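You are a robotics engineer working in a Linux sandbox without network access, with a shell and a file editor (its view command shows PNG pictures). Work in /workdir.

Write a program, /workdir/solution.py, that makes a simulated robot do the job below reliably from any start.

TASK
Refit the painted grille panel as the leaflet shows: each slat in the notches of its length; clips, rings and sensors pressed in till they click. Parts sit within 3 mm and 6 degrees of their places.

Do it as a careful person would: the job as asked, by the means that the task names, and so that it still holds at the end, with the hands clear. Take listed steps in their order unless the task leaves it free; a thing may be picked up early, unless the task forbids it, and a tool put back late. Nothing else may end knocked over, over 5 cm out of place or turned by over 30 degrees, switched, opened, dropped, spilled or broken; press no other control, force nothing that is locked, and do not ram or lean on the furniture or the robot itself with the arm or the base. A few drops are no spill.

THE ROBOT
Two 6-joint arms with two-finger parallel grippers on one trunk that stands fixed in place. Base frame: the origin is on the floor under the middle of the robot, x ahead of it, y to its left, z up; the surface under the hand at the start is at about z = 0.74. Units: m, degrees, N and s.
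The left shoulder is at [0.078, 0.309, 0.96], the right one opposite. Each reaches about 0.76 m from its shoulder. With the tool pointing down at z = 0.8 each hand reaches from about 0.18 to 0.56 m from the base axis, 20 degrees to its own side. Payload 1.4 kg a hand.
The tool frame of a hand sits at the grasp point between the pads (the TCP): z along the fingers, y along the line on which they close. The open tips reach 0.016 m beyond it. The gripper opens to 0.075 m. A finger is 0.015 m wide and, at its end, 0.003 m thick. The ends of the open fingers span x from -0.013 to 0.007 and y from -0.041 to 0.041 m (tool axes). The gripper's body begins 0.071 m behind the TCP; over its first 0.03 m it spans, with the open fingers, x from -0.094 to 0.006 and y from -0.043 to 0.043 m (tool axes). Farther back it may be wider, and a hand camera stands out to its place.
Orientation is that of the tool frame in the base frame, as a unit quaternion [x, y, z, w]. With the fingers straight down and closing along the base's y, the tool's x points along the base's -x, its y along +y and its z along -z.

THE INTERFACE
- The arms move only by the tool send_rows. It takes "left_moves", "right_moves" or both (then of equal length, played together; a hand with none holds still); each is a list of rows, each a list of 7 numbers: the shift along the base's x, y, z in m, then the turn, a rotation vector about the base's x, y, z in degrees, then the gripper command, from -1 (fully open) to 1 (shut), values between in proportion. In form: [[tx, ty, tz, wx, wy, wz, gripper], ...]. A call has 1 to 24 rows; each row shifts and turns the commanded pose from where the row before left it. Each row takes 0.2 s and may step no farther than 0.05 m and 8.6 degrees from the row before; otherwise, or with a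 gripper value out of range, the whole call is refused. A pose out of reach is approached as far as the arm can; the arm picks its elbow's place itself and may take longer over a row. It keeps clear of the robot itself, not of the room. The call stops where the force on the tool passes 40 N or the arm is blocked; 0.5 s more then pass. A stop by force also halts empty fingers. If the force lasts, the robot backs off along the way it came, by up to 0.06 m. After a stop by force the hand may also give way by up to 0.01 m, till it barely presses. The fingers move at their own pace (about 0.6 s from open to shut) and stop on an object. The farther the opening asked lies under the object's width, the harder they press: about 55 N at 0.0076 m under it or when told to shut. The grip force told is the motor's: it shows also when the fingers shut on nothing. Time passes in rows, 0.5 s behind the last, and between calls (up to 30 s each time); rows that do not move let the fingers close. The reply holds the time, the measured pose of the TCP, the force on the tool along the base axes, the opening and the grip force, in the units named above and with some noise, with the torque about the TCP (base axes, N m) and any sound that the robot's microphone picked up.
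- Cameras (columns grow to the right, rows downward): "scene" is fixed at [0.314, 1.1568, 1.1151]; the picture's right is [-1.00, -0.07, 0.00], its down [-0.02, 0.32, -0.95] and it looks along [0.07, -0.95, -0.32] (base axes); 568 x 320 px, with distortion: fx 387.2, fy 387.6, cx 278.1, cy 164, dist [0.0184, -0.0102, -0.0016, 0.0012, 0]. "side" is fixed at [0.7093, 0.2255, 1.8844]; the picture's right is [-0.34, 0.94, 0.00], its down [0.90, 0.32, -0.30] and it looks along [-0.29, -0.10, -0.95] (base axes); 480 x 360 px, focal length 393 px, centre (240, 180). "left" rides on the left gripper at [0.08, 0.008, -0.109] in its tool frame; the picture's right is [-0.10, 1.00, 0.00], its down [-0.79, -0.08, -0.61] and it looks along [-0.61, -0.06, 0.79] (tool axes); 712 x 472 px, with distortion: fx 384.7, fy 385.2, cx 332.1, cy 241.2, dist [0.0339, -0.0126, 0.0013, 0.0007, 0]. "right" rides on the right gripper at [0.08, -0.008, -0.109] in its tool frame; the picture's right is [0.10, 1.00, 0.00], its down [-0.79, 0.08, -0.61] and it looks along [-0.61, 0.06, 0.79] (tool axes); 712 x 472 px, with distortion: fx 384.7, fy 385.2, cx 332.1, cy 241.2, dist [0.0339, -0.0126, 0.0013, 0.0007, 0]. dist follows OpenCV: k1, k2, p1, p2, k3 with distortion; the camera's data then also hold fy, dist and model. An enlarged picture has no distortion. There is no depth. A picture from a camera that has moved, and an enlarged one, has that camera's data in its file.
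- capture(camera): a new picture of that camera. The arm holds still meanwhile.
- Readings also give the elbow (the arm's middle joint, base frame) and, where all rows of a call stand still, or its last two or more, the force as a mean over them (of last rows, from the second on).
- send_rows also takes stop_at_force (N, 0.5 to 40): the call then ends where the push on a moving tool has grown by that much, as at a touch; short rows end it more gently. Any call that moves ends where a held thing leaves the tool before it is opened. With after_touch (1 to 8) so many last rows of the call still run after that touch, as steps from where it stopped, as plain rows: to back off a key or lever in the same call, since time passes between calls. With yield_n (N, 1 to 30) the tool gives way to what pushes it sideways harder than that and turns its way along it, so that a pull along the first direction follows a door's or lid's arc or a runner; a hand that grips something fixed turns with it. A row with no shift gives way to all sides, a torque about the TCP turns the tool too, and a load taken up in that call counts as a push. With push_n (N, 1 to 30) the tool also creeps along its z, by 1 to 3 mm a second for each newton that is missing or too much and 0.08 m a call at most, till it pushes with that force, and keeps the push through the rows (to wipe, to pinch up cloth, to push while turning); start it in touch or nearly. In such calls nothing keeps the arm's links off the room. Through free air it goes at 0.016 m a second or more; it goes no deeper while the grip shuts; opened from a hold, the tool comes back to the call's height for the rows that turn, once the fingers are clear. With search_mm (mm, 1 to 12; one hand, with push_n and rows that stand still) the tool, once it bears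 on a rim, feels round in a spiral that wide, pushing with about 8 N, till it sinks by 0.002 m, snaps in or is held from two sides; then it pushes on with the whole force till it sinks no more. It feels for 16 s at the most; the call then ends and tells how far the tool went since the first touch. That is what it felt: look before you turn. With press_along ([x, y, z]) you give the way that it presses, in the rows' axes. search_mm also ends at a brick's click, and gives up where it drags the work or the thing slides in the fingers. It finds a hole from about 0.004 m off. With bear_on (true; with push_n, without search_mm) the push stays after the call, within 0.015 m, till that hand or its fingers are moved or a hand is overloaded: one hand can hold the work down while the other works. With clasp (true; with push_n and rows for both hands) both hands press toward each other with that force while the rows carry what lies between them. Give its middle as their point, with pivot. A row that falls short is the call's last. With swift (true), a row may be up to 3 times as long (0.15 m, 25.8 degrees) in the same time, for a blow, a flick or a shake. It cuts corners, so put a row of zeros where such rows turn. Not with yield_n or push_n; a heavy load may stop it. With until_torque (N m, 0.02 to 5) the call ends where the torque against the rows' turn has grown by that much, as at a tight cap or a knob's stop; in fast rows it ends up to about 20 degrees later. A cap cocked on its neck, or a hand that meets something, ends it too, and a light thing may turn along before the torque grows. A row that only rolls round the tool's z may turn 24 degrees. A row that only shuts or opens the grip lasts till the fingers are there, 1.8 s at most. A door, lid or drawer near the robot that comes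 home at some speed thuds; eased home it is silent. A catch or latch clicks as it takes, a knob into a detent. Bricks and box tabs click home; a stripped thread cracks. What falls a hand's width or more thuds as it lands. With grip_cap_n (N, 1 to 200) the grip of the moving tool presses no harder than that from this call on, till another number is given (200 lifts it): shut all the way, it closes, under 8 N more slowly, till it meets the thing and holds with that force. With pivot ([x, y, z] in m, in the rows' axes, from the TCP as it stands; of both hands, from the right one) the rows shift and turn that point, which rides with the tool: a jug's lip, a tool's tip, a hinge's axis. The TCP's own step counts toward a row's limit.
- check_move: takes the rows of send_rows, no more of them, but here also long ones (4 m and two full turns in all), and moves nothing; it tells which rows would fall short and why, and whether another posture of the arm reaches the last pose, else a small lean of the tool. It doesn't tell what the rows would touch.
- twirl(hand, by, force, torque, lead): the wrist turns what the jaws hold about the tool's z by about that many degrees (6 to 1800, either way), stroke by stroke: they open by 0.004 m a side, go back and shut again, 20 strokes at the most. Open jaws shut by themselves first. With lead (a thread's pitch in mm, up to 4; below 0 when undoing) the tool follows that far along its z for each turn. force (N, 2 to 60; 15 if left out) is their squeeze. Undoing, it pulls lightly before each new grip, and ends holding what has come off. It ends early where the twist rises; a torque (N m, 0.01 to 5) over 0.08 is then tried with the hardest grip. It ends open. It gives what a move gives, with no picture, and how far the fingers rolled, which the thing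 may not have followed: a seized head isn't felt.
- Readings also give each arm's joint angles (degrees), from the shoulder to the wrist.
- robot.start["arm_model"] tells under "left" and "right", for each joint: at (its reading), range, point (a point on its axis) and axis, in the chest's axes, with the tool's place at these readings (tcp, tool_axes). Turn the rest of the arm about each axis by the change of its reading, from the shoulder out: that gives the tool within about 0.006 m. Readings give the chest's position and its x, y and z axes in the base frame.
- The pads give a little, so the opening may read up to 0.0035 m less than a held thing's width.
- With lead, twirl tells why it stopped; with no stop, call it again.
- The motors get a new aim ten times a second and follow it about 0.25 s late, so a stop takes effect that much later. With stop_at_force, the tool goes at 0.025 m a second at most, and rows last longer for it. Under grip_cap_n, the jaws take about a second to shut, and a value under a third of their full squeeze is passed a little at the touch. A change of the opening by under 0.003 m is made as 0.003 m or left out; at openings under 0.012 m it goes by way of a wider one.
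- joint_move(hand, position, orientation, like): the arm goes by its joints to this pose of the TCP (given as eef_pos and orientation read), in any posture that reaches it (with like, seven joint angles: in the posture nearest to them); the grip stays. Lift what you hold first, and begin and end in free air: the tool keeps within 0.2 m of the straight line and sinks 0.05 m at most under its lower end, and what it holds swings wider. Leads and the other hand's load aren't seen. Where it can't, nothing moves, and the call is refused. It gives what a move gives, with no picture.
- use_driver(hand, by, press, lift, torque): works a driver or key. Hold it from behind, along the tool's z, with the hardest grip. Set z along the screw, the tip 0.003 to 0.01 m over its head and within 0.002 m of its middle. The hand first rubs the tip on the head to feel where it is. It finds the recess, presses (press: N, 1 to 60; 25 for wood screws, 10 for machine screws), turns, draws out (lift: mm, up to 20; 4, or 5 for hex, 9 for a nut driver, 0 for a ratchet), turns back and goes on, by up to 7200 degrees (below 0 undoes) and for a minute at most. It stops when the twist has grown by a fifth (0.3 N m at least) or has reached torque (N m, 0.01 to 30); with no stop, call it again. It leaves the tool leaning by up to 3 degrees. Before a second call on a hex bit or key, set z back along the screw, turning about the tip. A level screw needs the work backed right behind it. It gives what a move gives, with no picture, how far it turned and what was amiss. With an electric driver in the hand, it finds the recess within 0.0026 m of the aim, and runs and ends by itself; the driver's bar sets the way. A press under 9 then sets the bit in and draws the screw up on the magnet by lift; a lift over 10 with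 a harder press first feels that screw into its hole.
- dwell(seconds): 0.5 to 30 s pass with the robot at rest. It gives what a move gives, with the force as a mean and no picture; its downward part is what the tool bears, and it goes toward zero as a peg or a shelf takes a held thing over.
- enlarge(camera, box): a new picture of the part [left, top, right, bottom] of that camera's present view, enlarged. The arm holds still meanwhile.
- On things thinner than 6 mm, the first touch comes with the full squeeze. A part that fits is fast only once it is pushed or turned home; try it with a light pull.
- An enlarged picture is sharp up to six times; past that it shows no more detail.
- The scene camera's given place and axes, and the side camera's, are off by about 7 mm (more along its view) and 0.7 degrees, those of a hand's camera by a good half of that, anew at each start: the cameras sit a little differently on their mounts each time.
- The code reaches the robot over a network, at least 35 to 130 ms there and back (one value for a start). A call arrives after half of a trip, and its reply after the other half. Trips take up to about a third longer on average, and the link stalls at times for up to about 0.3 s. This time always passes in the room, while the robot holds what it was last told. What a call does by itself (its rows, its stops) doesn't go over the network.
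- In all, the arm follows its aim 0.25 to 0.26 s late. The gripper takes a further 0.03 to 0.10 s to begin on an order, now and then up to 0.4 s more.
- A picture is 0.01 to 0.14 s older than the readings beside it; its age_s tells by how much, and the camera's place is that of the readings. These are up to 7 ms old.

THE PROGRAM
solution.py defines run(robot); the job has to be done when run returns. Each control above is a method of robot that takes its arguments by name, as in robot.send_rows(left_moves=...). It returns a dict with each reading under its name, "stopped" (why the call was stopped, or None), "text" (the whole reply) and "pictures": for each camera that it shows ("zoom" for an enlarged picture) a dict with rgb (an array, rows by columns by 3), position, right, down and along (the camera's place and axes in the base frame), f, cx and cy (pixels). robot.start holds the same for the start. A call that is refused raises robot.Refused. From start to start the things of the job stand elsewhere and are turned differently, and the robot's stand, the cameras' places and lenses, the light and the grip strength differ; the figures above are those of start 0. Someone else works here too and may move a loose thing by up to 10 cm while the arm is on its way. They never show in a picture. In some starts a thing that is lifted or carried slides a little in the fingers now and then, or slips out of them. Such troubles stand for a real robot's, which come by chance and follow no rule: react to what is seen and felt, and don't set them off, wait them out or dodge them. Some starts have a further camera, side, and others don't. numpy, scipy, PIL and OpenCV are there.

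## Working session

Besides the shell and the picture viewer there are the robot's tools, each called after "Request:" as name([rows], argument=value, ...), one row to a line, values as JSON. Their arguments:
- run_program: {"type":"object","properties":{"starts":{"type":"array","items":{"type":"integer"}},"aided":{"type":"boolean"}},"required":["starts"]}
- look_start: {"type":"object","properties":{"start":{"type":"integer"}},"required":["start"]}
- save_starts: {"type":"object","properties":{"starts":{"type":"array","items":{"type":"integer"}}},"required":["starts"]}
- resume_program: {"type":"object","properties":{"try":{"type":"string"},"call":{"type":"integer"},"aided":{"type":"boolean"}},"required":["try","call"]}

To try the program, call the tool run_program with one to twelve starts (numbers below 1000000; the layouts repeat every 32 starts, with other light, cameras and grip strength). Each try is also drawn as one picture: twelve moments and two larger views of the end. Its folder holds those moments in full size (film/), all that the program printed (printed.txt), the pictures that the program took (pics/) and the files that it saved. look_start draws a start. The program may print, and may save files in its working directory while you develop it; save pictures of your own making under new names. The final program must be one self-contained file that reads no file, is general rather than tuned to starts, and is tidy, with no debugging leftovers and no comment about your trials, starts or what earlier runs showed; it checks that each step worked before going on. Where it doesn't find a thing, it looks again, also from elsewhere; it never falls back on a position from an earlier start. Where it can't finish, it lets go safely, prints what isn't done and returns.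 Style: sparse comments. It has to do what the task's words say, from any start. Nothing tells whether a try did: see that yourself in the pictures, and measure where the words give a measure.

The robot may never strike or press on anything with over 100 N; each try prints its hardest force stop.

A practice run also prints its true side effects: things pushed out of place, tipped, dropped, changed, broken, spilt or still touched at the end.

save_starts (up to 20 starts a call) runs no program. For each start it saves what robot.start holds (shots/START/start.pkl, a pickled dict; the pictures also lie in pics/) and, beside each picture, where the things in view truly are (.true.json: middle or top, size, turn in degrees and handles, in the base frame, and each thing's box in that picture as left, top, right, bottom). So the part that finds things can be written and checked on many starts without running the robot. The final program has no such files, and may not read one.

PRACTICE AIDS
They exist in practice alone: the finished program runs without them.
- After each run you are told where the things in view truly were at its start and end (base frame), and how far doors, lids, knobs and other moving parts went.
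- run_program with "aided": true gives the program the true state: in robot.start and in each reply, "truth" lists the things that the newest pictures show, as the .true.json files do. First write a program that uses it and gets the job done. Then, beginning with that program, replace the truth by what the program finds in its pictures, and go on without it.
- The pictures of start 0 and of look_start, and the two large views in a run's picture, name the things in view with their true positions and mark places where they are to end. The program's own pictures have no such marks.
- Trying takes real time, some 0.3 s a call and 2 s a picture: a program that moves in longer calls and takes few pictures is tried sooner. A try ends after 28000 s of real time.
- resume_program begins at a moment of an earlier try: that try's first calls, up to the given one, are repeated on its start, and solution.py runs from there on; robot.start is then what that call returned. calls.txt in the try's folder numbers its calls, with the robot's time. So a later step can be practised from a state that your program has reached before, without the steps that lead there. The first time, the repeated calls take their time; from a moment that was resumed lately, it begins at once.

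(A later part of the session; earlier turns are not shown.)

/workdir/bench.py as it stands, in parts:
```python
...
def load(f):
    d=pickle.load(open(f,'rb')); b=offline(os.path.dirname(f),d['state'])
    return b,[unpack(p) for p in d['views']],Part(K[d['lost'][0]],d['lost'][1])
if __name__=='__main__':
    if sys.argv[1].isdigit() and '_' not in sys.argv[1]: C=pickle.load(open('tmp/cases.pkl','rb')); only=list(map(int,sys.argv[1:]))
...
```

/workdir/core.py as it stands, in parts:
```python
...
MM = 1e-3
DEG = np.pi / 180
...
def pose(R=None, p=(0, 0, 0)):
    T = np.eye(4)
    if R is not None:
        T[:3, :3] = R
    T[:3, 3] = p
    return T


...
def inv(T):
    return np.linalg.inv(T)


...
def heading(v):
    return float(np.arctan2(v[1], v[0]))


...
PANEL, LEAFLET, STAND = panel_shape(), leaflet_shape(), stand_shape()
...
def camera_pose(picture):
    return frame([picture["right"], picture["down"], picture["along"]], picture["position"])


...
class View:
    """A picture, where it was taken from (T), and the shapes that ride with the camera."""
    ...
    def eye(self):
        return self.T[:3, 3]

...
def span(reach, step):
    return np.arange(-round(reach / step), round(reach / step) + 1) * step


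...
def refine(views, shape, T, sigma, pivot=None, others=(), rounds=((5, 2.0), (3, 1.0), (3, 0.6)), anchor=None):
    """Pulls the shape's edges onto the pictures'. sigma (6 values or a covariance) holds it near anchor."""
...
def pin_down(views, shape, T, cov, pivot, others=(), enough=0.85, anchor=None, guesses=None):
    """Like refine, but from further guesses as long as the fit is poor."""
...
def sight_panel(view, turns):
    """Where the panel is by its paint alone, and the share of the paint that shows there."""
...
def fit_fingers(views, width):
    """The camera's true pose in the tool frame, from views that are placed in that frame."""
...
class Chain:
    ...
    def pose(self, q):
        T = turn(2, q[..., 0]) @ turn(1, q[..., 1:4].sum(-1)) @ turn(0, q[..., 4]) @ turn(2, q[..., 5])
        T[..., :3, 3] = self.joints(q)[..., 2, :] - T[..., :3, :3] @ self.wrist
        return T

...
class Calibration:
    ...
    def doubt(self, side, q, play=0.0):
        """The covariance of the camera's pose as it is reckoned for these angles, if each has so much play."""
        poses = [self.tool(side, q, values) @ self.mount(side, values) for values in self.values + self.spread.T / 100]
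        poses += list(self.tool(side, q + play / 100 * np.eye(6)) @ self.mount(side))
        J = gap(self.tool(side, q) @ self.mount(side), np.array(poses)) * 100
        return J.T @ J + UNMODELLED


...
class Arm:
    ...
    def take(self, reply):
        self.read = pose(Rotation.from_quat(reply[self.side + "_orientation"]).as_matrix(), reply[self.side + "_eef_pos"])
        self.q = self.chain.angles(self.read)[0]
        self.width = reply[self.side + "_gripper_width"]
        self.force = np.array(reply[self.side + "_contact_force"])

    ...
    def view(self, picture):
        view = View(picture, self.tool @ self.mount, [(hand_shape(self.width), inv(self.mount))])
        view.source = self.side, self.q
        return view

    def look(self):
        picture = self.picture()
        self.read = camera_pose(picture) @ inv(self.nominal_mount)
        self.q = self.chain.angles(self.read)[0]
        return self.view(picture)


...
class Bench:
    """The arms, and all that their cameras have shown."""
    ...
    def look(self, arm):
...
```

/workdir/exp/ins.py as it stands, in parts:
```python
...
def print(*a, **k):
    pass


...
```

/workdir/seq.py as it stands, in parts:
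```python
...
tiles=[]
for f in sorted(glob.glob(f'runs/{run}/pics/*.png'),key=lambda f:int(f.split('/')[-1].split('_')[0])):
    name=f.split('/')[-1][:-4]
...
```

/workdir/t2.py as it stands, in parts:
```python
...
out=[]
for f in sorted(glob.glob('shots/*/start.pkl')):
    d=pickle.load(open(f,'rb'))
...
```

```bash
cd /workdir && python3 build.py >/dev/null; cp final_025.py solution.py; sed -n 1,31p src/d_search.py; sed -n 1,60p harness.py; cat runs/025_start216/pics/006_left.json | head -c 900
```

```text
# ---------------------------------------------------------------- finding things

def blueness(rgb):
    rgb = rgb.astype(np.float32)
    return np.clip(((rgb[..., 2] - rgb[..., 0]) / (rgb.mean(-1) + 20) - 0.1) / 0.25, 0, 1)


class Overhead:
    """A view redrawn as from straight above, on level planes. Columns run along x, rows along y."""

    def __init__(self, view, low, high, step):
        self.view, self.low, self.step = view, np.array(low), step
        self.x, self.y = np.meshgrid(*(np.arange(a, b, step, dtype=np.float32) for a, b in zip(low, high)))

    def layer(self, z):
        uv = self.view.project(np.dstack([self.x, self.y, np.full_like(self.x, z)])).astype(np.float32)
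        return cv2.remap(self.view.rgb, uv, None, cv2.INTER_LINEAR, borderMode=cv2.BORDER_REPLICATE), self.view.sees(uv)


def sharpness(view, cameras, points, margin=20):
    """How well a camera like that of view would show level things at points from each pose, from 0 to 0.75."""
    local = apply(inv(cameras), points)
    uv = view.project(apply(view.T, local))
    rays = points - cameras[:, None, :3, 3]
    detail = view.f[0] * MM * -rays[..., 2] / (rays ** 2).sum(-1)
    seen = view.inside(uv, margin) & view.sees(uv) & (local[..., 2] > 0.05)
    return (np.minimum(detail ** 2, 0.75) * seen).astype(np.float32)




# ---------------------------------------------------------------- dev harness
import pickle as _pickle, time as _time, traceback as _tb, os as _os
_LOG = None
_REC = None


def note(*a):
    if _LOG is not None:
        with np.printoptions(suppress=True, linewidth=200):
            __import__("builtins").print("[%d %.0fs]" % (_REC.n, _REC.t), *a, file=_LOG, flush=True)


def keep(name, thing):
    if _LOG is not None:
        _pickle.dump(thing, open(name + ".pkl", "wb"))


class Recorder:
    def __init__(self, robot, n=0, first=None):
        self.robot, self.start, self.Refused, self.n, self.t = robot, first or robot.start, robot.Refused, n, 0
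        self.file = open("calls.pkl", "wb")
        self.truth = {}
        self.last = robot.start
        _pickle.dump(("start", {}, self.start), self.file)

    def __getattr__(self, name):
        def call(**k):
            r = getattr(self.robot, name)(**k)
            self.n += 1
            self.t = r.get("time", self.t)
            self.last = r
            s = dict(r)
            s["pictures"] = {c: {a: b for a, b in p.items() if a != "rgb"} for c, p in r.get("pictures", {}).items()}
            _pickle.dump((name, k, s), self.file)
            self.file.flush()
            return r
        return call


def begin(robot, n=0, first=None):
    global _LOG, _REC
    _LOG = open("log.txt", "w")
    _REC = Recorder(robot, n, first)
    return _REC


UNITS = np.array([MM] * 3 + [DEG] * 3)


def attitude(T):
    return round(np.degrees(np.arcsin(np.clip(-T[2, 0], -1, 1)))), round(np.degrees(np.arcsin(T[2, 1]))), round(heading(-T[:3, 0]) / DEG)


def pack(view):
    return dict(rgb=view.rgb, f=view.f[0], fy=view.f[1], cx=view.centre[0] + .5, cy=view.centre[1] + .5, dist=view.dist, T=view.T, rider=view.riders[0][1],
                width=2 * np.abs(view.riders[0][0].corners[0][:, 1]).min(), grey=view.grey, located=view.located)


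{"position": [0.4688, 0.1365, 1.047], "right": [-0.9953, 0.0916, -0.0337], "down": [0.0769, 0.9485, 0.3073], "along": [0.0601, 0.3032, -0.951], "f": 384.7, "cx": 332.1, "cy": 241.2, "fy": 385.2, "dist": [0.0339, -0.0126, 0.0013, 0.0007, 0], "model": "radial", "age_s": 0.025}
```

```bash
cd /workdir && ls shots | head -3; cat > t60.py <<'E'
import sys,glob,json,pickle,copy,numpy as np,cv2,os
import core
from core import *
S0=pickle.load(open(sorted(glob.glob('shots/*/start.pkl'))[0],'rb'))
def pic(f):
    d=json.load(open(f[:-4]+'.json')); d['rgb']=cv2.imread(f)[:,:,::-1].copy(); return d
def bench(run):
    st=dict(S0); st['pictures']=dict(S0['pictures'])
    for side in ('left','right'):
        read=pose(Rotation.from_quat(S0[side+'_orientation']).as_matrix(),S0[side+'_eef_pos'])
        nm=inv(read)@camera_pose(S0['pictures'][side])
        p=pic(f'runs/{run}/pics/000_{side}.png'); st['pictures'][side]=p
        r=camera_pose(p)@inv(nm); st[side+'_orientation']=Rotation.from_matrix(r[:3,:3]).as_quat(); st[side+'_eef_pos']=r[:3,3]
    class R:
        start=st
        class Refused(Exception): pass
    b=Bench(R())
    for arm in b.arms:
        m,s=fit_fingers([View(st['pictures'][arm.side],arm.nominal_mount)],arm.width)
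        if s>0.7: b.calibration.mounts[arm.side]=m
        arm.width=0.0005
    return b
def pics(run):
    return sorted((f for f in glob.glob(f'runs/{run}/pics/*.png') if '/000_' not in f),key=lambda f:int(os.path.basename(f).split('_')[0]))
def view_from(b,f):
    arm=b.arms['right' in os.path.basename(f)]; p=pic(f); arm.picture=lambda:p
    return arm,arm.look()
if __name__=='__main__':
  for run in sys.argv[1:]:
    b=bench(run); arm,view=view_from(b,pics(run)[0])
    cov=b.calibration.doubt(arm.side,arm.q); out=[]
    for half in (0,np.pi):
        share,start=sight_panel(view,half+span(87*DEG,3*DEG))
        start=refine([view],PANEL,start,4*cov,view.eye,[],((16,8),(12,6)),np.eye(4)).T
        fit=pin_down([view],PANEL,start,4*cov,view.eye,[],0.8,np.eye(4),np.diag([3*MM]*3+[0.7*DEG]*3)**2)
        out.append(f"share {share:.3f} score {fit.score:.2f} n {fit.count:3d} yaw {heading(fit.T[:3,0])/DEG:6.1f} at {(fit.T[:2,3]/MM).round()}")
    print(run,' | '.join(out),flush=True)
E
python3 t60.py $(ls runs | grep -E '^02[2345]_')
```

```text
0
1
10
022_start160 share 0.399 score 0.95 n 249 yaw   -2.2 at [-13.  53.] | share 0.336 score 0.51 n 240 yaw  177.8 at [-13.  51.]
022_start161 share 0.390 score 0.93 n 234 yaw   -0.2 at [ 33. -55.] | share 0.349 score 0.64 n 205 yaw  179.8 at [ 33. -48.]
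022_start162 share 0.322 score 0.94 n 219 yaw   -0.4 at [-20. 111.] | share 0.247 score 0.47 n 220 yaw  179.5 at [-20. 111.]
022_start163 share 0.394 score 0.94 n 285 yaw   -1.1 at [-13. -47.] | share 0.370 score 0.49 n 281 yaw  178.9 at [-13. -54.]
022_start164 share 0.161 score 0.94 n 306 yaw    3.1 at [-71. -44.] | share 0.162 score 0.48 n 322 yaw -176.9 at [-70. -68.]
022_start165 share 0.149 score 0.90 n 342 yaw    3.6 at [-67. -68.] | share 0.102 score 0.43 n  84 yaw  -86.6 at [-185. -246.]
022_start168 share 0.457 score 0.97 n 313 yaw   -1.1 at [ 34. -13.] | share 0.396 score 0.53 n 301 yaw  179.0 at [ 34. -13.]
022_start170 share 0.252 score 0.94 n 169 yaw   -1.3 at [22. -7.] | share 0.251 score 0.78 n 163 yaw  178.7 at [22.  4.]
022_start171 share 0.357 score 0.96 n 295 yaw    0.3 at [-15. -52.] | share 0.330 score 0.47 n 304 yaw -179.7 at [-15. -69.]
022_start172 share 0.304 score 0.93 n 192 yaw    0.3 at [-78.  99.] | share 0.269 score 0.51 n 196 yaw -179.8 at [-78. 105.]
022_start173 share 0.179 score 0.91 n 206 yaw   -1.4 at [-118.    5.] | share 0.168 score 0.57 n 208 yaw  178.4 at [-120.    8.]
022_start175 share 0.533 score 0.75 n 491 yaw    1.0 at [-18.  52.] | share 0.410 score 0.40 n 492 yaw -178.3 at [-21.  51.]
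023_start16 share 0.283 score 0.95 n 331 yaw    5.0 at [-69. -61.] | share 0.219 score 0.51 n 340 yaw -175.1 at [-66. -89.]
023_start17 share 0.385 score 0.93 n 224 yaw   -4.4 at [36. 95.] | share 0.310 score 0.35 n 223 yaw  175.7 at [36. 96.]
023_start18 share 0.337 score 0.96 n 348 yaw    1.6 at [-70. -14.] | share 0.284 score 0.45 n 333 yaw -178.4 at [-70. -19.]
023_start19 share 0.312 score 0.94 n 255 yaw    3.2 at [-26.  86.] | share 0.261 score 0.61 n 209 yaw -176.9 at [-26.  86.]
023_start20 share 0.336 score 0.93 n 224 yaw   -2.5 at [-26. -53.] | share 0.312 score 0.59 n 232 yaw  177.5 at [-27. -59.]
023_start21 share 0.401 score 0.96 n 242 yaw   -2.6 at [-15.  46.] | share 0.347 score 0.56 n 229 yaw  177.3 at [-15.  47.]
023_start22 share 0.255 score 0.94 n 202 yaw   -0.2 at [-62. -63.] | share 0.246 score 0.53 n 228 yaw  179.9 at [-62. -83.]
023_start23 share 0.146 score 0.78 n 149 yaw    0.6 at [-67.   2.] | share 0.140 score 0.74 n 154 yaw -179.4 at [-67.  -4.]
023_start24 share 0.329 score 0.96 n 306 yaw    0.2 at [-20. -61.] | share 0.316 score 0.44 n 315 yaw -179.7 at [-20. -80.]
023_start25 share 0.095 score 0.97 n 200 yaw    1.5 at [-81. -47.] | share 0.090 score 0.52 n 200 yaw -178.5 at [-82. -34.]
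023_start26 share 0.320 score 0.93 n 211 yaw   -1.9 at [-14. 103.] | share 0.274 score 0.52 n 211 yaw  178.0 at [-14. 103.]
023_start27 share 0.190 score 0.96 n 121 yaw    2.7 at [30.  3.] | share 0.189 score 0.73 n 156 yaw -177.3 at [30.  6.]
024_start49 share 0.374 score 0.94 n 205 yaw   -4.6 at [35. 91.] | share 0.343 score 0.52 n 204 yaw  175.5 at [34. 84.]
024_start51 share 0.367 score 0.95 n 265 yaw    3.2 at [-28.  84.] | share 0.298 score 0.55 n 232 yaw -176.8 at [-28.  79.]
024_start52 share 0.318 score 0.94 n 213 yaw   -2.2 at [-25. -52.] | share 0.297 score 0.61 n 225 yaw  177.8 at [-26. -76.]
024_start58 share 0.485 score 0.94 n 281 yaw   -2.1 at [-17. 105.] | share 0.406 score 0.35 n 256 yaw  179.9 at [-18. 101.]
024_start81 share 0.368 score 0.88 n 204 yaw   -4.4 at [34. 91.] | share 0.337 score 0.50 n 202 yaw  175.7 at [33. 85.]
024_start83 share 0.328 score 0.93 n 253 yaw    3.2 at [-29.  82.] | share 0.264 score 0.55 n 223 yaw -176.8 at [-29.  77.]
024_start84 share 0.320 score 0.95 n 228 yaw   -2.5 at [-27. -52.] | share 0.295 score 0.63 n 214 yaw  177.5 at [-26. -45.]
024_start90 share 0.371 score 0.95 n 225 yaw   -2.2 at [-8. 93.] | share 0.295 score 0.49 n 227 yaw  177.8 at [-8. 86.]
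025_start113 share 0.388 score 0.95 n 224 yaw   -4.2 at [37. 95.] | share 0.313 score 0.37 n 207 yaw  175.6 at [37. 98.]
025_start115 share 0.340 score 0.93 n 255 yaw    3.1 at [-29.  84.] | share 0.274 score 0.57 n 223 yaw -176.9 at [-29.  84.]
025_start116 share 0.143 score 0.95 n 186 yaw   -2.5 at [-25. -53.] | share 0.127 score 0.69 n 174 yaw  177.5 at [-24. -26.]
025_start122 share 0.340 score 0.94 n 212 yaw   -2.0 at [-13. 102.] | share 0.299 score 0.50 n 215 yaw  178.0 at [-13. 101.]
025_start213 share 0.373 score 0.96 n 233 yaw   -3.0 at [-15.  47.] | share 0.314 score 0.56 n 223 yaw  177.0 at [-15.  47.]
025_start215 share 0.307 score 0.96 n 283 yaw    0.6 at [-74.  -4.] | share 0.280 score 0.57 n 323 yaw -179.3 at [-73. -32.]
025_start216 share 0.158 score 0.94 n 173 yaw    0.1 at [-13. -56.] | share 0.162 score 0.71 n 166 yaw -179.9 at [-13. -29.]
025_start217 share 0.737 score 0.87 n 457 yaw    1.9 at [-81. -16.] | share 0.668 score 0.28 n 454 yaw  179.4 at [-84.  -9.]
025_start28 share 0.323 score 0.94 n 214 yaw    1.0 at [-24. 100.] | share 0.285 score 0.53 n 213 yaw -179.0 at [-24.  99.]
025_start29 share 0.166 score 0.95 n 195 yaw    2.7 at [-17. -51.] | share 0.151 score 0.56 n 201 yaw -177.4 at [-15. -76.]
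025_start30 share 0.534 score 0.95 n 334 yaw   -0.2 at [  36. -111.] | share 0.474 score 0.36 n 369 yaw  179.6 at [  36. -125.]
025_start31 share 0.393 score 0.96 n 253 yaw   -2.8 at [-15.  52.] | share 0.328 score 0.50 n 242 yaw  177.2 at [-15.  52.]
```

View /workdir/runs/025_start217/film.png

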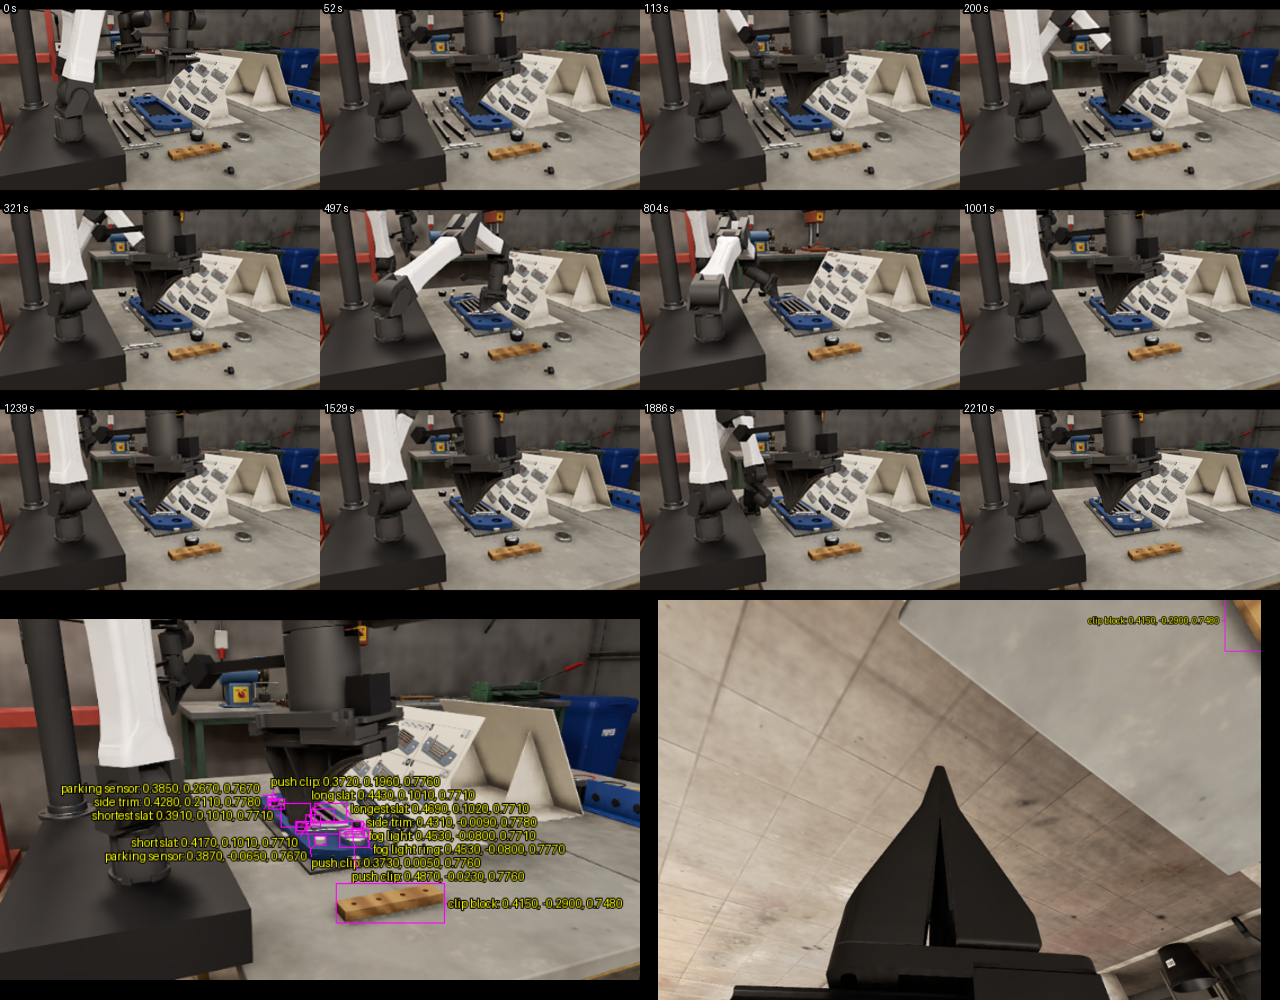

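```bash
cd /workdir && python3 proj.py 025_start217 0.486 0.225 0.776 4 1130 9999 && cp tmp/a.png tmp/b1.png; python3 proj.py 025_start215 0.45 0.332 0.777 2 545 9999 && cp tmp/a.png tmp/b2.png; python3 proj.py 025_start215 0.385 0.316 0.767 2 545 9999 && cp tmp/a.png tmp/b3.png; python3 proj.py 025_start217 0.333 -0.077 0.751 4 0 130 && cp tmp/a.png tmp/b4.png; python3 -c "
import cv2,numpy as np
b=[cv2.imread(f'tmp/b{i}.png') for i in (1,2,3,4)]
cv2.imwrite('tmp/a.png',np.vstack([b[0],np.hstack([b[1][:,:640],b[2][:,:640]]),b[3]]))"; cat runs/025_start217/printed.txt | head -3; grep -c . runs/025_start217/calls.txt; grep -i -E "snap|click" runs/025_start215/calls.txt | head
```

```text
Trying again: a side trim won't go in.
Trying again: a side trim was put back.
Trying again: a side trim lies the other way up.
1202
```

View /workdir/tmp/a.png

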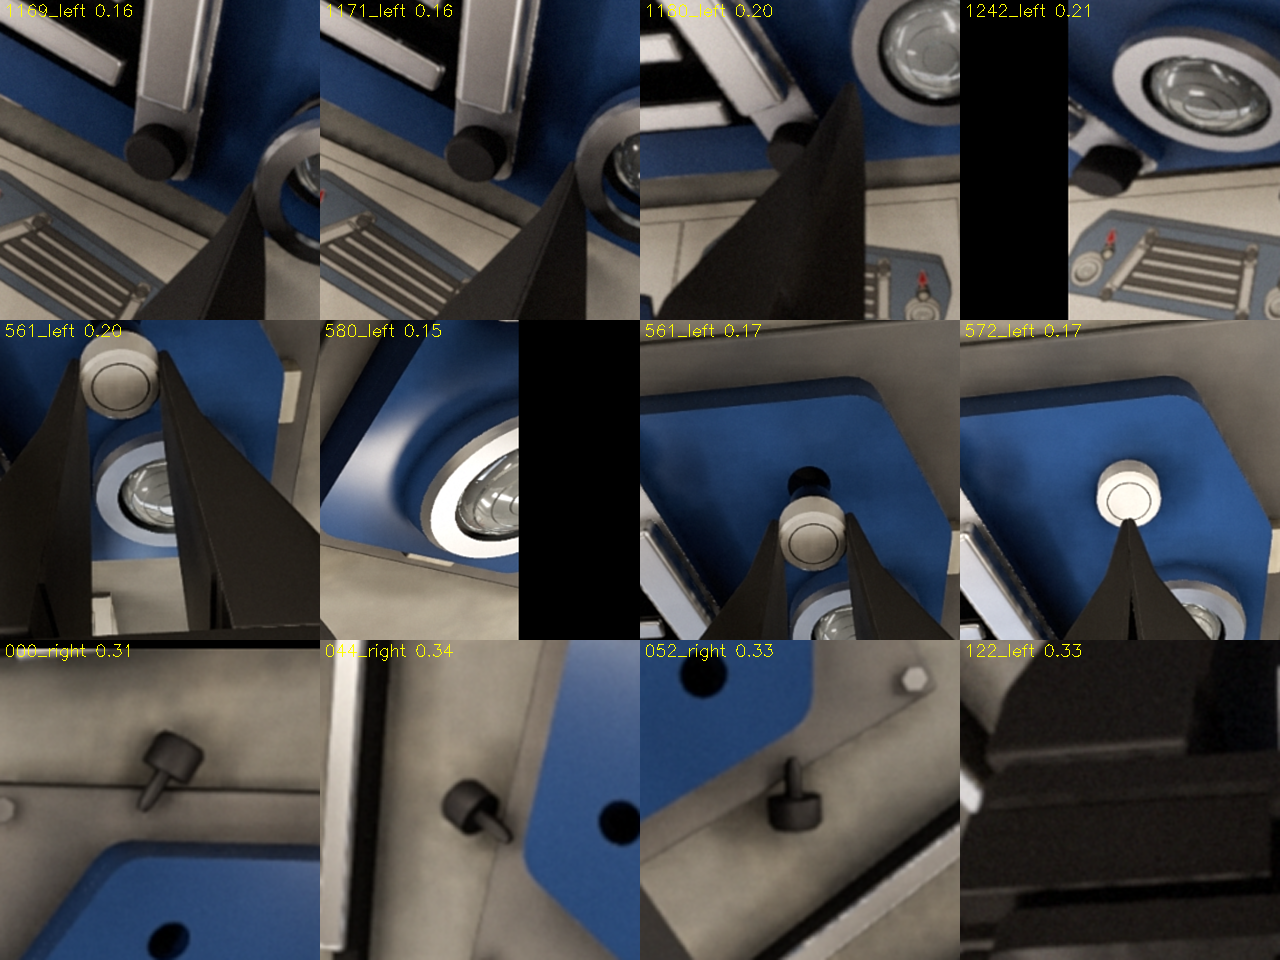

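```bash
cd /workdir && python3 - <<'E'
import glob,json,os,numpy as np
fs=sorted((f for f in glob.glob('runs/025_start217/pics/*.json') if 'true' not in f and '/000_' not in f),key=lambda f:int(os.path.basename(f).split('_')[0]))
out=[]
for f in fs:
    n=int(os.path.basename(f).split('_')[0]); d=json.load(open(f))
    if 330<n<1010:
        p=np.array(d['position']); a=np.array(d['along']); t=(0.745-p[2])/a[2]; q=p+a*t
        out.append(f"{n}{os.path.basename(f).split('_')[1][0]}({q[0]*100:.0f},{q[1]*100:.0f};{t*100:.0f})")
print(' '.join(out))
E
```

```text
334r(31,-19;19) 336r(51,-1;26) 338r(51,-1;25) 350r(47,-7;29) 352r(50,15;41) 354r(28,-27;19) 362r(27,-27;18) 366r(70,-77;-64) 384r(52,-8;25) 393r(64,-43;34) 401r(62,-42;32) 404r(37,1;21) 423r(37,1;22) 443r(45,2;25) 450r(50,-42;21) 458r(48,-42;19) 460r(40,-39;19) 466r(40,-38;19) 473r(39,-37;17) 476r(-125,4;-149) 497l(43,20;24) 505l(29,33;19) 507l(34,30;26) 509l(26,28;33) 512l(36,38;37) 514l(29,14;41) 516l(69,17;41) 518l(70,30;50) 520l(40,29;37) 522l(34,61;34) 524l(39,54;34) 526l(45,40;34) 528l(47,25;34) 530l(25,60;34) 532l(51,76;50) 535r(81,-24;48) 537r(38,-0;46) 539r(55,-27;35) 541r(51,-46;35) 544r(41,-33;41) 547r(44,-34;41) 551l(33,-5;18) 554l(38,2;33) 557l(26,-6;32) 559l(31,-15;38) 562l(47,24;34) 564l(45,40;34) 566l(39,55;34) 568l(33,60;34) 570l(25,60;34) 572l(40,30;37) 574l(70,30;50) 576l(69,16;42) 578l(51,77;50) 580l(30,14;40) 583r(81,-24;47) 585r(39,0;46) 587r(55,-27;35) 589r(51,-46;35) 591r(41,-33;41) 594r(44,-34;41) 599l(64,-12;45) 601l(37,2;33) 604l(25,-6;34) 606l(35,-14;37) 608l(70,17;42) 610l(69,31;49) 612l(40,29;37) 614l(47,25;35) 616l(44,40;34) 618l(38,55;34) 620l(34,60;34) 622l(25,59;34) 624l(51,77;50) 626l(30,14;40) 630r(81,-24;47) 632r(39,0;46) 634r(55,-27;35) 636r(51,-46;34) 638r(41,-33;41) 641r(44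,-33;41) 643r(104,13;89) 645r(40,-13;35) 647r(29,2;37) 649r(43,-2;39) 652l(70,30;51) 654l(40,30;37) 656l(47,25;34) 659l(45,41;34) 661l(38,54;34) 663l(33,60;35) 665l(25,60;34) 667l(69,17;41) 669l(51,76;50) 671l(30,14;41) 674r(81,-24;47) 676r(39,1;46) 678r(54,-27;35) 680r(52,-45;35) 682r(41,-33;41) 685r(45,-34;41) 688l(30,-15;39) 690l(25,-6;35) 694l(44,-6;38) 696l(25,-5;34) 700r(43,-10;37) 702r(29,3;39) 705l(70,30;50) 707l(40,30;38) 709l(46,25;34) 711l(45,40;34) 713l(38,55;35) 715l(33,60;34) 717l(25,59;34) 719l(70,17;42) 721l(50,76;49) 723l(30,14;41) 727r(81,-24;47) 729r(39,0;46) 731r(54,-27;35) 733r(52,-45;35) 735r(41,-33;41) 738r(44,-33;41) 741l(30,-15;39) 744r(45,-1;43) 746r(33,12;50) 748r(29,2;37) 750r(43,-10;37) 752r(39,-17;39) 756l(70,30;50) 758l(40,30;37) 760l(47,25;34) 762l(45,40;35) 764l(38,55;34) 766l(34,60;35) 768l(25,59;34) 770l(69,17;41) 772l(51,77;50) 774l(30,14;41) 777r(82,-23;47) 779r(39,0;46) 781r(55,-27;35) 783r(52,-46;35) 785r(41,-33;41) 788r(44,-34;41) 790r(37,3;40) 794l(24,-6;36) 797l(31,-14;38) 799l(25,-6;34) 803r(43,-10;37) 805r(29,2;39) 808l(70,30;51) 810l(40,30;37) 812l(47,25;34) 814l(45,41;35) 816l(38,54;34) 818l(33,60;35) 820l(25,60;34) 822l(70,17;41) 824l(50,77;50) 826l(30,14;41) 829r(82,-24;48) 831r(39,1;45) 833r(55,-28;36) 836r(51,-45;34) 838r(41,-34;42) 841r(45,-34;41) 844l(30,-16;39) 847r(45,-1;43) 849r(33,12;50) 853l(37,-31;23) 856l(37,2;33) 859l(25,-6;34) 861l(35,-13;37) 863l(70,17;42) 866l(69,31;49) 868l(40,29;38) 870l(47,25;34) 872l(45,41;34) 874l(39,54;35) 876l(33,60;34) 878l(25,60;34) 880l(51,76;50) 882l(30,14;41) 885r(81,-24;47) 887r(39,1;46) 889r(54,-27;35) 891r(52,-46;35) 893r(41,-33;41) 896r(44,-34;41) 898r(28,3;41) 900r(45,-1;42) 902r(46,-10;43) 905r(31,-6;19) 907r(27,-0;36) 909r(43,-11;37) 911r(37,3;39) 915l(69,30;51) 917l(40,30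;37) 919l(47,25;34) 921l(44,41;34) 923l(39,55;35) 925l(33,60;34) 927l(25,60;34) 929l(69,17;41) 931l(50,77;50) 933l(30,14;41) 936r(82,-24;48) 938r(39,1;46) 940r(55,-27;35) 942r(51,-46;34) 944r(41,-33;41) 947r(45,-34;41) 950l(30,-14;38) 952l(24,-6;36) 955l(44,-6;39) 957l(25,-5;34) 962r(43,-10;37) 964r(29,3;39) 967l(70,30;50) 969l(40,30;37) 971l(47,25;34) 973l(45,40;35) 975l(38,55;34) 977l(33,60;34) 979l(25,60;34) 981l(70,17;42) 983l(50,76;50) 985l(30,14;40) 988r(82,-23;47) 990r(39,1;46) 992r(55,-27;35) 994r(52,-46;35) 996r(41,-33;41) 999r(44,-34;41) 1002l(30,-15;39) 1006r(45,-1;42) 1008r(33,12;51)
```

```bash
cd /workdir && sed -n 70,318p src/d_search.py; cat exp/far.py; cat ed.py
```

```text
class Evidence:
    """What several views show on level planes over a patch of table or panel: edges by direction, and tones."""

    STEP, LEVELS, RIM = 2 * MM, np.array([6, 11, 15, 21, 26]) * MM, 66
    DARK, LIGHT, WHITE, WOOD = 8, 9, 10, 11

    def __init__(self, views, low, high, ground, fixtures):
        self.low, self.ground = np.array(low), ground
        self.cells = np.ceil((np.array(high) - low) / self.STEP / 4).astype(int) * 4
        sums = np.zeros((len(self.LEVELS), 13, *self.cells), np.uint16)
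        coarse = self.low + self.STEP * (4 * grid(*(np.arange(n // 4) for n in self.cells)) + 1.5)
        coarse = np.c_[coarse, np.full(len(coarse), ground + 14 * MM)]
        scene = Scene(fixtures)
        for view in views:
            weight = 30 * sharpness(view, view.T[None], coarse, 3)[0]
            lit = np.nonzero(weight > 2)[0]
            if len(lit):
                weight[lit] *= scene.cast(view.eye, unit(coarse[lit] - view.eye))[0] > np.linalg.norm(coarse[lit] - view.eye, axis=1)
                self.gather(view, (weight * (weight > 2)).astype(np.uint16).reshape(self.cells // 4).repeat(4, 0).repeat(4, 1), sums)
        self.maps = np.zeros((len(self.LEVELS), 12, *(self.cells + 2 * self.RIM)), np.uint8)
        for level, layer in enumerate(sums):
            self.maps[level, :, self.RIM:-self.RIM, self.RIM:-self.RIM] = layer[:12] * (255 / np.maximum(layer[12], 1)).astype(np.float32)

    def gather(self, view, weights, sums):
        i, j = np.nonzero(weights)
        points = np.c_[self.low + self.STEP * np.c_[i, j], np.full(len(i), self.ground + 14 * MM)]
        flow = [(view.project(points + step) - view.project(points)).astype(np.float32) for step in MM * np.eye(3)[:2]]
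        index = [map_index((np.cos(a) * flow[0] + np.sin(a) * flow[1])[:, ::-1] * (-1, 1), np.zeros(1)) for a in np.arange(8) * np.pi / 8]
        for level, height in enumerate(self.LEVELS):
            points[:, 2] = self.ground + height
            uv = view.project(points)
            u, v = np.clip(uv + 0.5, 0, view.size - 1).astype(np.int32).T
            rgb = view.rgb[v, u].astype(np.float32)
            dark, wood = view.darkness(rgb), (rgb[:, 0] > 1.6 * rgb[:, 2] + 8) & (rgb[:, 0] > 0.6 * view.grey)
            layers = [edge_maps(view, 2)[k, v, u] / np.float32(255) for k in index] + [dark, (1 - dark) * (1 - blueness(rgb)), view.whiteness(rgb), wood, 1]
            weight = 8 * weights[i, j] * view.sees(uv)
            for channel, layer in enumerate(layers):
                sums[level, channel][i, j] += (layer * weight).astype(np.uint16)

    def spots(self, kind, rest, count):
        """The poses at which a part that rests like this suits the evidence best."""
        x, y, z, direction, channel = template(kind, rest, self.ground == TABLE).T
        levels = np.abs(z[:, None] - self.LEVELS).argmin(1)
        best, best_yaw = np.zeros(self.cells, np.uint16), np.zeros(self.cells, np.float32)
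        for yaw in yaws_of(kind, rest):
            channels = np.where(channel < 0, np.round((direction + yaw) * 8 / np.pi) % 8, channel).astype(int)
            i, j = np.round(apply(spin(yaw), np.c_[x, y, z])[:, :2] / self.STEP).astype(int).T + self.RIM
            total = np.zeros(self.cells, np.uint16)
            for level, k, a, b in zip(levels, channels, i, j):
                total += self.maps[level, k, a:a + self.cells[0], b:b + self.cells[1]]
            best_yaw[total > best] = yaw
            best = np.maximum(best, total)
        found = []
        while len(found) < count and best.max() > 0.45 * 255 * len(x):
            cell = np.array(np.unravel_index(best.argmax(), best.shape))
            T = shift(*(self.low + self.STEP * cell), self.ground) @ spin(best_yaw[tuple(cell)]) @ kind.rests[rest]
            found.append((best.max() / 255 / len(x), T))
            taken = cv2.convexHull(np.round((apply(T, kind.shape.hull)[:, :2] - self.low) / self.STEP).astype(np.int32)[:, ::-1].copy())
            cv2.fillConvexPoly(best, taken, 0)
            cv2.polylines(best, [taken], True, 0, 5)
        return found

    def blocks(self):
        """Wooden things on the table, as boxes."""
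        wood = (self.maps[2, self.WOOD] > 110).astype(np.uint8)
        for operation, size in ((cv2.MORPH_OPEN, 3), (cv2.MORPH_CLOSE, 15), (cv2.MORPH_OPEN, 5)):
            wood = cv2.morphologyEx(wood, operation, np.ones((size, size), np.uint8))
        found = []
        for contour in cv2.findContours(wood, cv2.RETR_EXTERNAL, cv2.CHAIN_APPROX_SIMPLE)[0]:
            if cv2.contourArea(contour) > 200:
                s = Shape()
                s.prism((self.low + self.STEP * (cv2.boxPoints(cv2.minAreaRect(contour))[:, ::-1] - self.RIM)) / MM, -30, BLOCK_HEIGHT - 30)
                found.append((s.done(), np.eye(4)))
        return found


def yaws_of(kind, rest):
    if kind.round:
        return [0.0] if abs(kind.rests[rest][2, 2]) > 0.99 else np.arange(16) * np.pi / 8
    return np.arange(0, 180 if abs(kind.rests[rest][2, 2]) > 0.99 else 360, 2 if kind in SLATS else 3) * DEG


@functools.lru_cache(None)
def template(kind, rest, on_table):
    """A resting part from above: x, y, height, and an edge's direction or else the channel of a tone."""
    T = kind.rests[rest]
    above = View({"rgb": np.zeros((400, 400, 3)), "f": 1400, "cx": 200, "cy": 200}, shift(0, 0, 1) @ turn(0, np.pi))
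    points, tangents, _ = outline(above, kind.shape, T)
    level = (np.abs(tangents[:, 2]) < 0.5) & (points[:, 2] > 3 * MM)
    rows = [thinned(np.c_[points, np.arctan2(tangents[:, 1], tangents[:, 0]), np.full(len(points), -1)][level], 48)]
    size = np.abs(apply(T, kind.shape.hull)).max(0) + 7 * MM
    points = grid(span(size[0], 1.5 * MM), span(size[1], 1.5 * MM), [10 * MM])
    rays, scene = unit(points - above.eye), Scene([(kind.shape, T)])
    depth, tone, _ = scene.cast(above.eye, rays, -1.5 * MM)
    beside = (scene.cast(above.eye, rays, 4 * MM)[2] < 0) & (scene.cast(above.eye, rays, 7 * MM)[2] == 0)
    points[:, 2] = np.where(np.isfinite(depth), 1 - depth, 10 * MM)
    light = (beside, Evidence.LIGHT, 14) if on_table else (tone == CHROME, Evidence.LIGHT, 20)
    for where, channel, count in ((tone == DARK, Evidence.DARK, 24 if on_table else 10), (tone == WHITE, Evidence.WHITE, 24), light):
        rows.append(thinned(np.c_[points, np.zeros(len(points)), np.full(len(points), channel)][where], count))
    return np.vstack(rows)


def thinned(rows, count):
    """So many rows whose points lie far apart."""
    chosen, apart = [], np.ones(len(rows))
    for _ in range(min(count, len(rows))):
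        chosen.append(apart.argmax())
        apart = np.minimum(apart, np.linalg.norm(rows[:, :2] - rows[chosen[-1], :2], axis=1))
    return rows[chosen]


def fit_resting(view, kind, T, others, reach=6 * MM, rise=1.5 * MM, any_way=True):
    """A part that rests about at T, fitted to a view and scored. A round one that lies may point any way."""
    middle = apply(T, kind.shape.middle)
    axes = spin(0 if kind.round else heading(T[:3, 0]))[:3, :3]
    across = span(reach, 1.2 * MM)
    grazing = angle_between(view.eye - middle, UP) > 55 * DEG
    offsets = grid(across if kind.round else [0], across, span(3 * MM * grazing, 1.5 * MM)) @ axes.T
    lying = kind.round and abs(T[2, 2]) < 0.99
    fits = []
    for yaw in np.arange(8 if lying and any_way else 1) * np.pi / 4:
        start = moved(T, np.r_[0, 0, 0, 0, 0, yaw], middle)
        turns = span(16 * DEG, 8 * DEG) if lying else [0] if kind.round else span(reach / 0.12, 0.7 * DEG)
        poses = nudged(start, np.array([np.r_[offset, 0, 0, a] for offset in offsets for a in turns]), middle)
        scores = edge_scores(view, kind.shape, start, poses, others)
        if not kind.round:
            start = poses[scores.argmax()]
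            along = span((8 if kind in SLATS else 2) * reach, MM)
            poses = start @ shift(along)
            scores = edge_scores(view, kind.shape, start, poses, others) - 0.5 * np.abs(along)
        fits.append((scores.max(), poses[scores.argmax()]))
    best = Part(kind, T, 0.0)
    for _, start in sorted(fits, key=lambda item: -item[0])[:3]:
        level = 4 * DEG if lying else 0.4 * DEG
        fit = refine([view], kind.shape, start, (4 * MM, 4 * MM, rise, level, level, 10 * DEG), None, others)
        like, sight = likeness(view, kind.shape, fit.T, others)
        if fit.score * like > best.score:
            best.T, best.score, best.sight, best.edges = fit.T, fit.score * like, sight, fit.score
            best.dev = (round(fit.score, 2), round(float(like), 2), fit.count)  # dev
    return best


def overlap(a, b):
    outlines = [cv2.convexHull(part.corners[:, :2].astype(np.float32) * 1000) for part in (a, b)]
    return cv2.intersectConvexConvex(*outlines)[0] / min(map(cv2.contourArea, outlines))


def find_parts(views, evidence, families, others, fallen=()):
    """All parts of these families that the views may show on the table or in the clip block. Fallen kinds may lie in any way."""
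    jobs, scene = [], Scene(others)
    for family in families:
        kind = family[(len(family) - 1) // 2]
        for rest, lie in enumerate(kind.rests):
            if rest and kind not in fallen and lie is not IN_BLOCK:
                continue
            for _, T in evidence.spots(kind, rest, 3 * len(family) * len(kind.seats) + 2):
                supported = lie is not IN_BLOCK or abs(1 - scene.cast(T[:3, 3] + UP, -UP[None])[0][0] + T[2, 3] - kind.foot(T)) < MM
                if (np.abs(T[:2, 3]) < PANEL.hull[:, :2].max(0)).all() or not supported:
                    continue
                corners = apply(T, kind.shape.hull)
                merits = np.array([np.sqrt(sharpness(view, view.T[None], corners, 6)[0]).mean() for view in views])
                jobs += [(k, family, T, lie) for k in np.argsort(-merits)[:2] if merits[k] > 0.7 * merits.max() > 0]
    found = []
    for k, family, T, lie in sorted(jobs, key=lambda job: job[0]):
        part = max((fit_resting(views[k], kind, T, others) for kind in family), key=lambda part: part.score)
        ray, sunk = part.middle - views[k].eye, part.kind.foot(T) - part.kind.foot(part.T)
        part.T, part.astray = shift(*ray * sunk / ray[2]) @ part.T, lie is IN_BLOCK
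        part.score *= min(part.sight + 0.15, 1) / (1 + (part.kind in fallen) * (sunk / (10 * MM)) ** 2)
        found.append(part)
    return [part for part in found if part.score > 0.35]


def distinct(parts):
    """The surest of parts that would lie in each other, the surest first."""
    kept = []
    for part in sorted(parts, key=lambda part: -part.score):
        if all(overlap(part, other) < 0.3 or (part.astray or other.astray) and part.kind.width != other.kind.width for other in kept):
            kept.append(part)
    return kept


def along_rays(kind, T, eye):
    """Poses that look like T from eye, but lie higher, lower or aslant."""
    heights = np.arange(-30, 25, 3) * MM
    ends = apply(T, kind.ends)
    rays = (ends - eye) / (ends - eye)[:, 2:]
    if kind.round:
        height, a, b = grid(heights, span(30 * DEG, 15 * DEG), span(30 * DEG, 15 * DEG)).T
        steps = np.c_[np.outer(height, rays.mean(0)), a, b, 0 * a]
    else:
        lifted = ends + grid(heights, heights)[..., None] * rays
        steps = np.c_[lifted.mean(1) - ends.mean(0), np.cross(T[:3, 0], unit(lifted[:, 0] - lifted[:, 1]))]
    return nudged(T, steps, ends.mean(0))


def known_edges(view, things):
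    """Where a view shows the edges of known things, and their normals."""
    rows = [image_edges(view, *outline(view, shape, T, things[:k] + things[k + 1:])[:2]) for k, (shape, T) in enumerate(things) if len(shape.edges)]
    return [np.vstack(column) for column in zip(*rows)]


def own_edges(view, shape, T, others, known):
    """How clearly a view shows each edge point of a shape that isn't on an edge of a known thing."""
    points, tangents, signs = outline(view, shape, T, others)
    if not len(points):
        return []
    uv, normals = image_edges(view, points, tangents)
    offsets, strengths = view.edges_across(uv, normals, signs, 3)
    apart = uv[:, None] - known[0]
    shared = (np.abs((apart * known[1]).sum(2)) < 2) & (np.linalg.norm(apart, axis=2) < 12) & (np.abs(normals @ known[1].T) > 0.97)
    return ((np.abs(offsets) < 1.2) * strengths ** 2 / (strengths ** 2 + 9)).max(1)[~shared.any(1)]


def find_astray(views, kind, around, seats, others):
    """Parts that lie on the panel or on other things: sought in each view alone, then moved along its rays till all agree."""
    relief = Relief([(shape, T) for shape, T in others if shape not in (STAND, LEAFLET)])

    def likeliest(T, poses):
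        scores = sum(edge_scores(view, kind.shape, T, poses) for view in views)
        return scores.max(), poses[scores.argmax()]

    def rests(T, play):
        points = apply(T, kind.shape.points)
        buried = np.mean(relief.height(points) > points[:, 2] + play) > 0.2
        return not buried and (relief.height(points, 3) - points[:, 2]).max() > -play and relief.height(points, 2).max() > TABLE

    guesses = []
    for view in views:
        evidence = Evidence([view], around[:2] - 0.16, around[:2] + 0.16, 0.0, others[:1])
        for rest in range(len(kind.rests)):
            for _, T in evidence.spots(kind, rest, 10):
                score, T = likeliest(T, along_rays(kind, T, view.eye))
                guesses.append((score, T) if kind.round else likeliest(T, T @ shift(span(90 * MM, MM))))
    guesses = [T for _, T in sorted(guesses, key=lambda guess: -guess[0]) if rests(T, 6 * MM)]
    found, known = [], [known_edges(view, others) for view in views]
    cocked = [np.eye(4)] + [turn(axis, angle * DEG) for axis in (0, 1) for angle in (15, -15)] * kind.round
    near = [seat for seat in seats if norm(seat[:2, 3] - around[:2]) < 0.2]
    for T in near + [raised(seat, kind.entry / 2) @ tilt for seat in near for tilt in cocked] + guesses[:16]:
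        cov = scatter(T, [3 * MM] * 3 + [8 * DEG] * 3 if kind.round else [4 * MM, 3 * MM, 3 * MM, 5 * DEG, 2 * DEG, 1.5 * DEG])
        fit = pin_down(views, kind.shape, T, cov, apply(T, kind.shape.middle), others, 0.7)
        if fit.count > 40 and (rests(fit.T, 3.5 * MM) or any(kind.apart(fit.T, seat) < kind.entry / 2 for seat in seats)):
            like, sight = np.median([likeness(view, kind.shape, fit.T, others) for view in views], 0)
            own = np.concatenate([own_edges(view, kind.shape, fit.T, others, edges) for view, edges in zip(views, known)])
            likely = 0.85 if fit.T[2, 2] < -0.5 else 1
            if kind is CLIP:
                likely *= np.clip(0.6 + 2 * sum(contrast(view, kind.shape, fit.T, others) for view in views), 0.3, 1.25)
            found.append(Part(kind, fit.T, likely * own.sum() / (len(own) + 10) * np.sqrt(like) * min(sight + 0.5, 1), astray=True))
            found[-1].dev = (round(fit.score, 2), round(float(like), 2), fit.count, round(float(sight), 2), len(own), round(float(own.sum() / max(len(own), 1)), 2))  # dev
    return [part for part in found if part.score > 0.35]
START = int(_os.getcwd().split("start")[-1]) if "start" in _os.getcwd() else 0


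def run(robot):
    robot = begin(robot)
    job = Job(robot)
    try:
        job.survey()
        save_state(job)
        for k in {17: (3, 4, 5), 26: (3, 4), 19: (2,), 20: (2,)}[START % 32]:
            try:
                job.fit_family(FAMILIES[k])
            except Trouble as trouble:
                note("FAILED", trouble)
                print("FAILED", trouble)
                job.leave()
    except Exception:
        note(_tb.format_exc())
        print("EXC")
    job.leave()
def sub(f,a,b,n=1):
    f='/workdir/'+(f if '.' in f else 'src/'+f+'.py')
    s=open(f).read(); assert a in s,(f,a); open(f,'w').write(s.replace(a,b) if n==0 else s.replace(a,b,n))
def func(f,name,new):
    """Replace a function or method by name."""
    import re
    f='/workdir/'+(f if '.' in f else 'src/'+f+'.py')
    s=open(f).read(); m=re.search(r'^( *)def '+name+r'\(',s,re.M); assert m,(f,name)
    ind=len(m[1]); e=re.search(r'\n+(?= {0,%d}[^ \n])'%ind,s[m.end():])
    end=m.end()+e.start() if e else len(s.rstrip('\n'))
    open(f,'w').write(s[:m.start()]+new.strip('\n')+s[end:])
```

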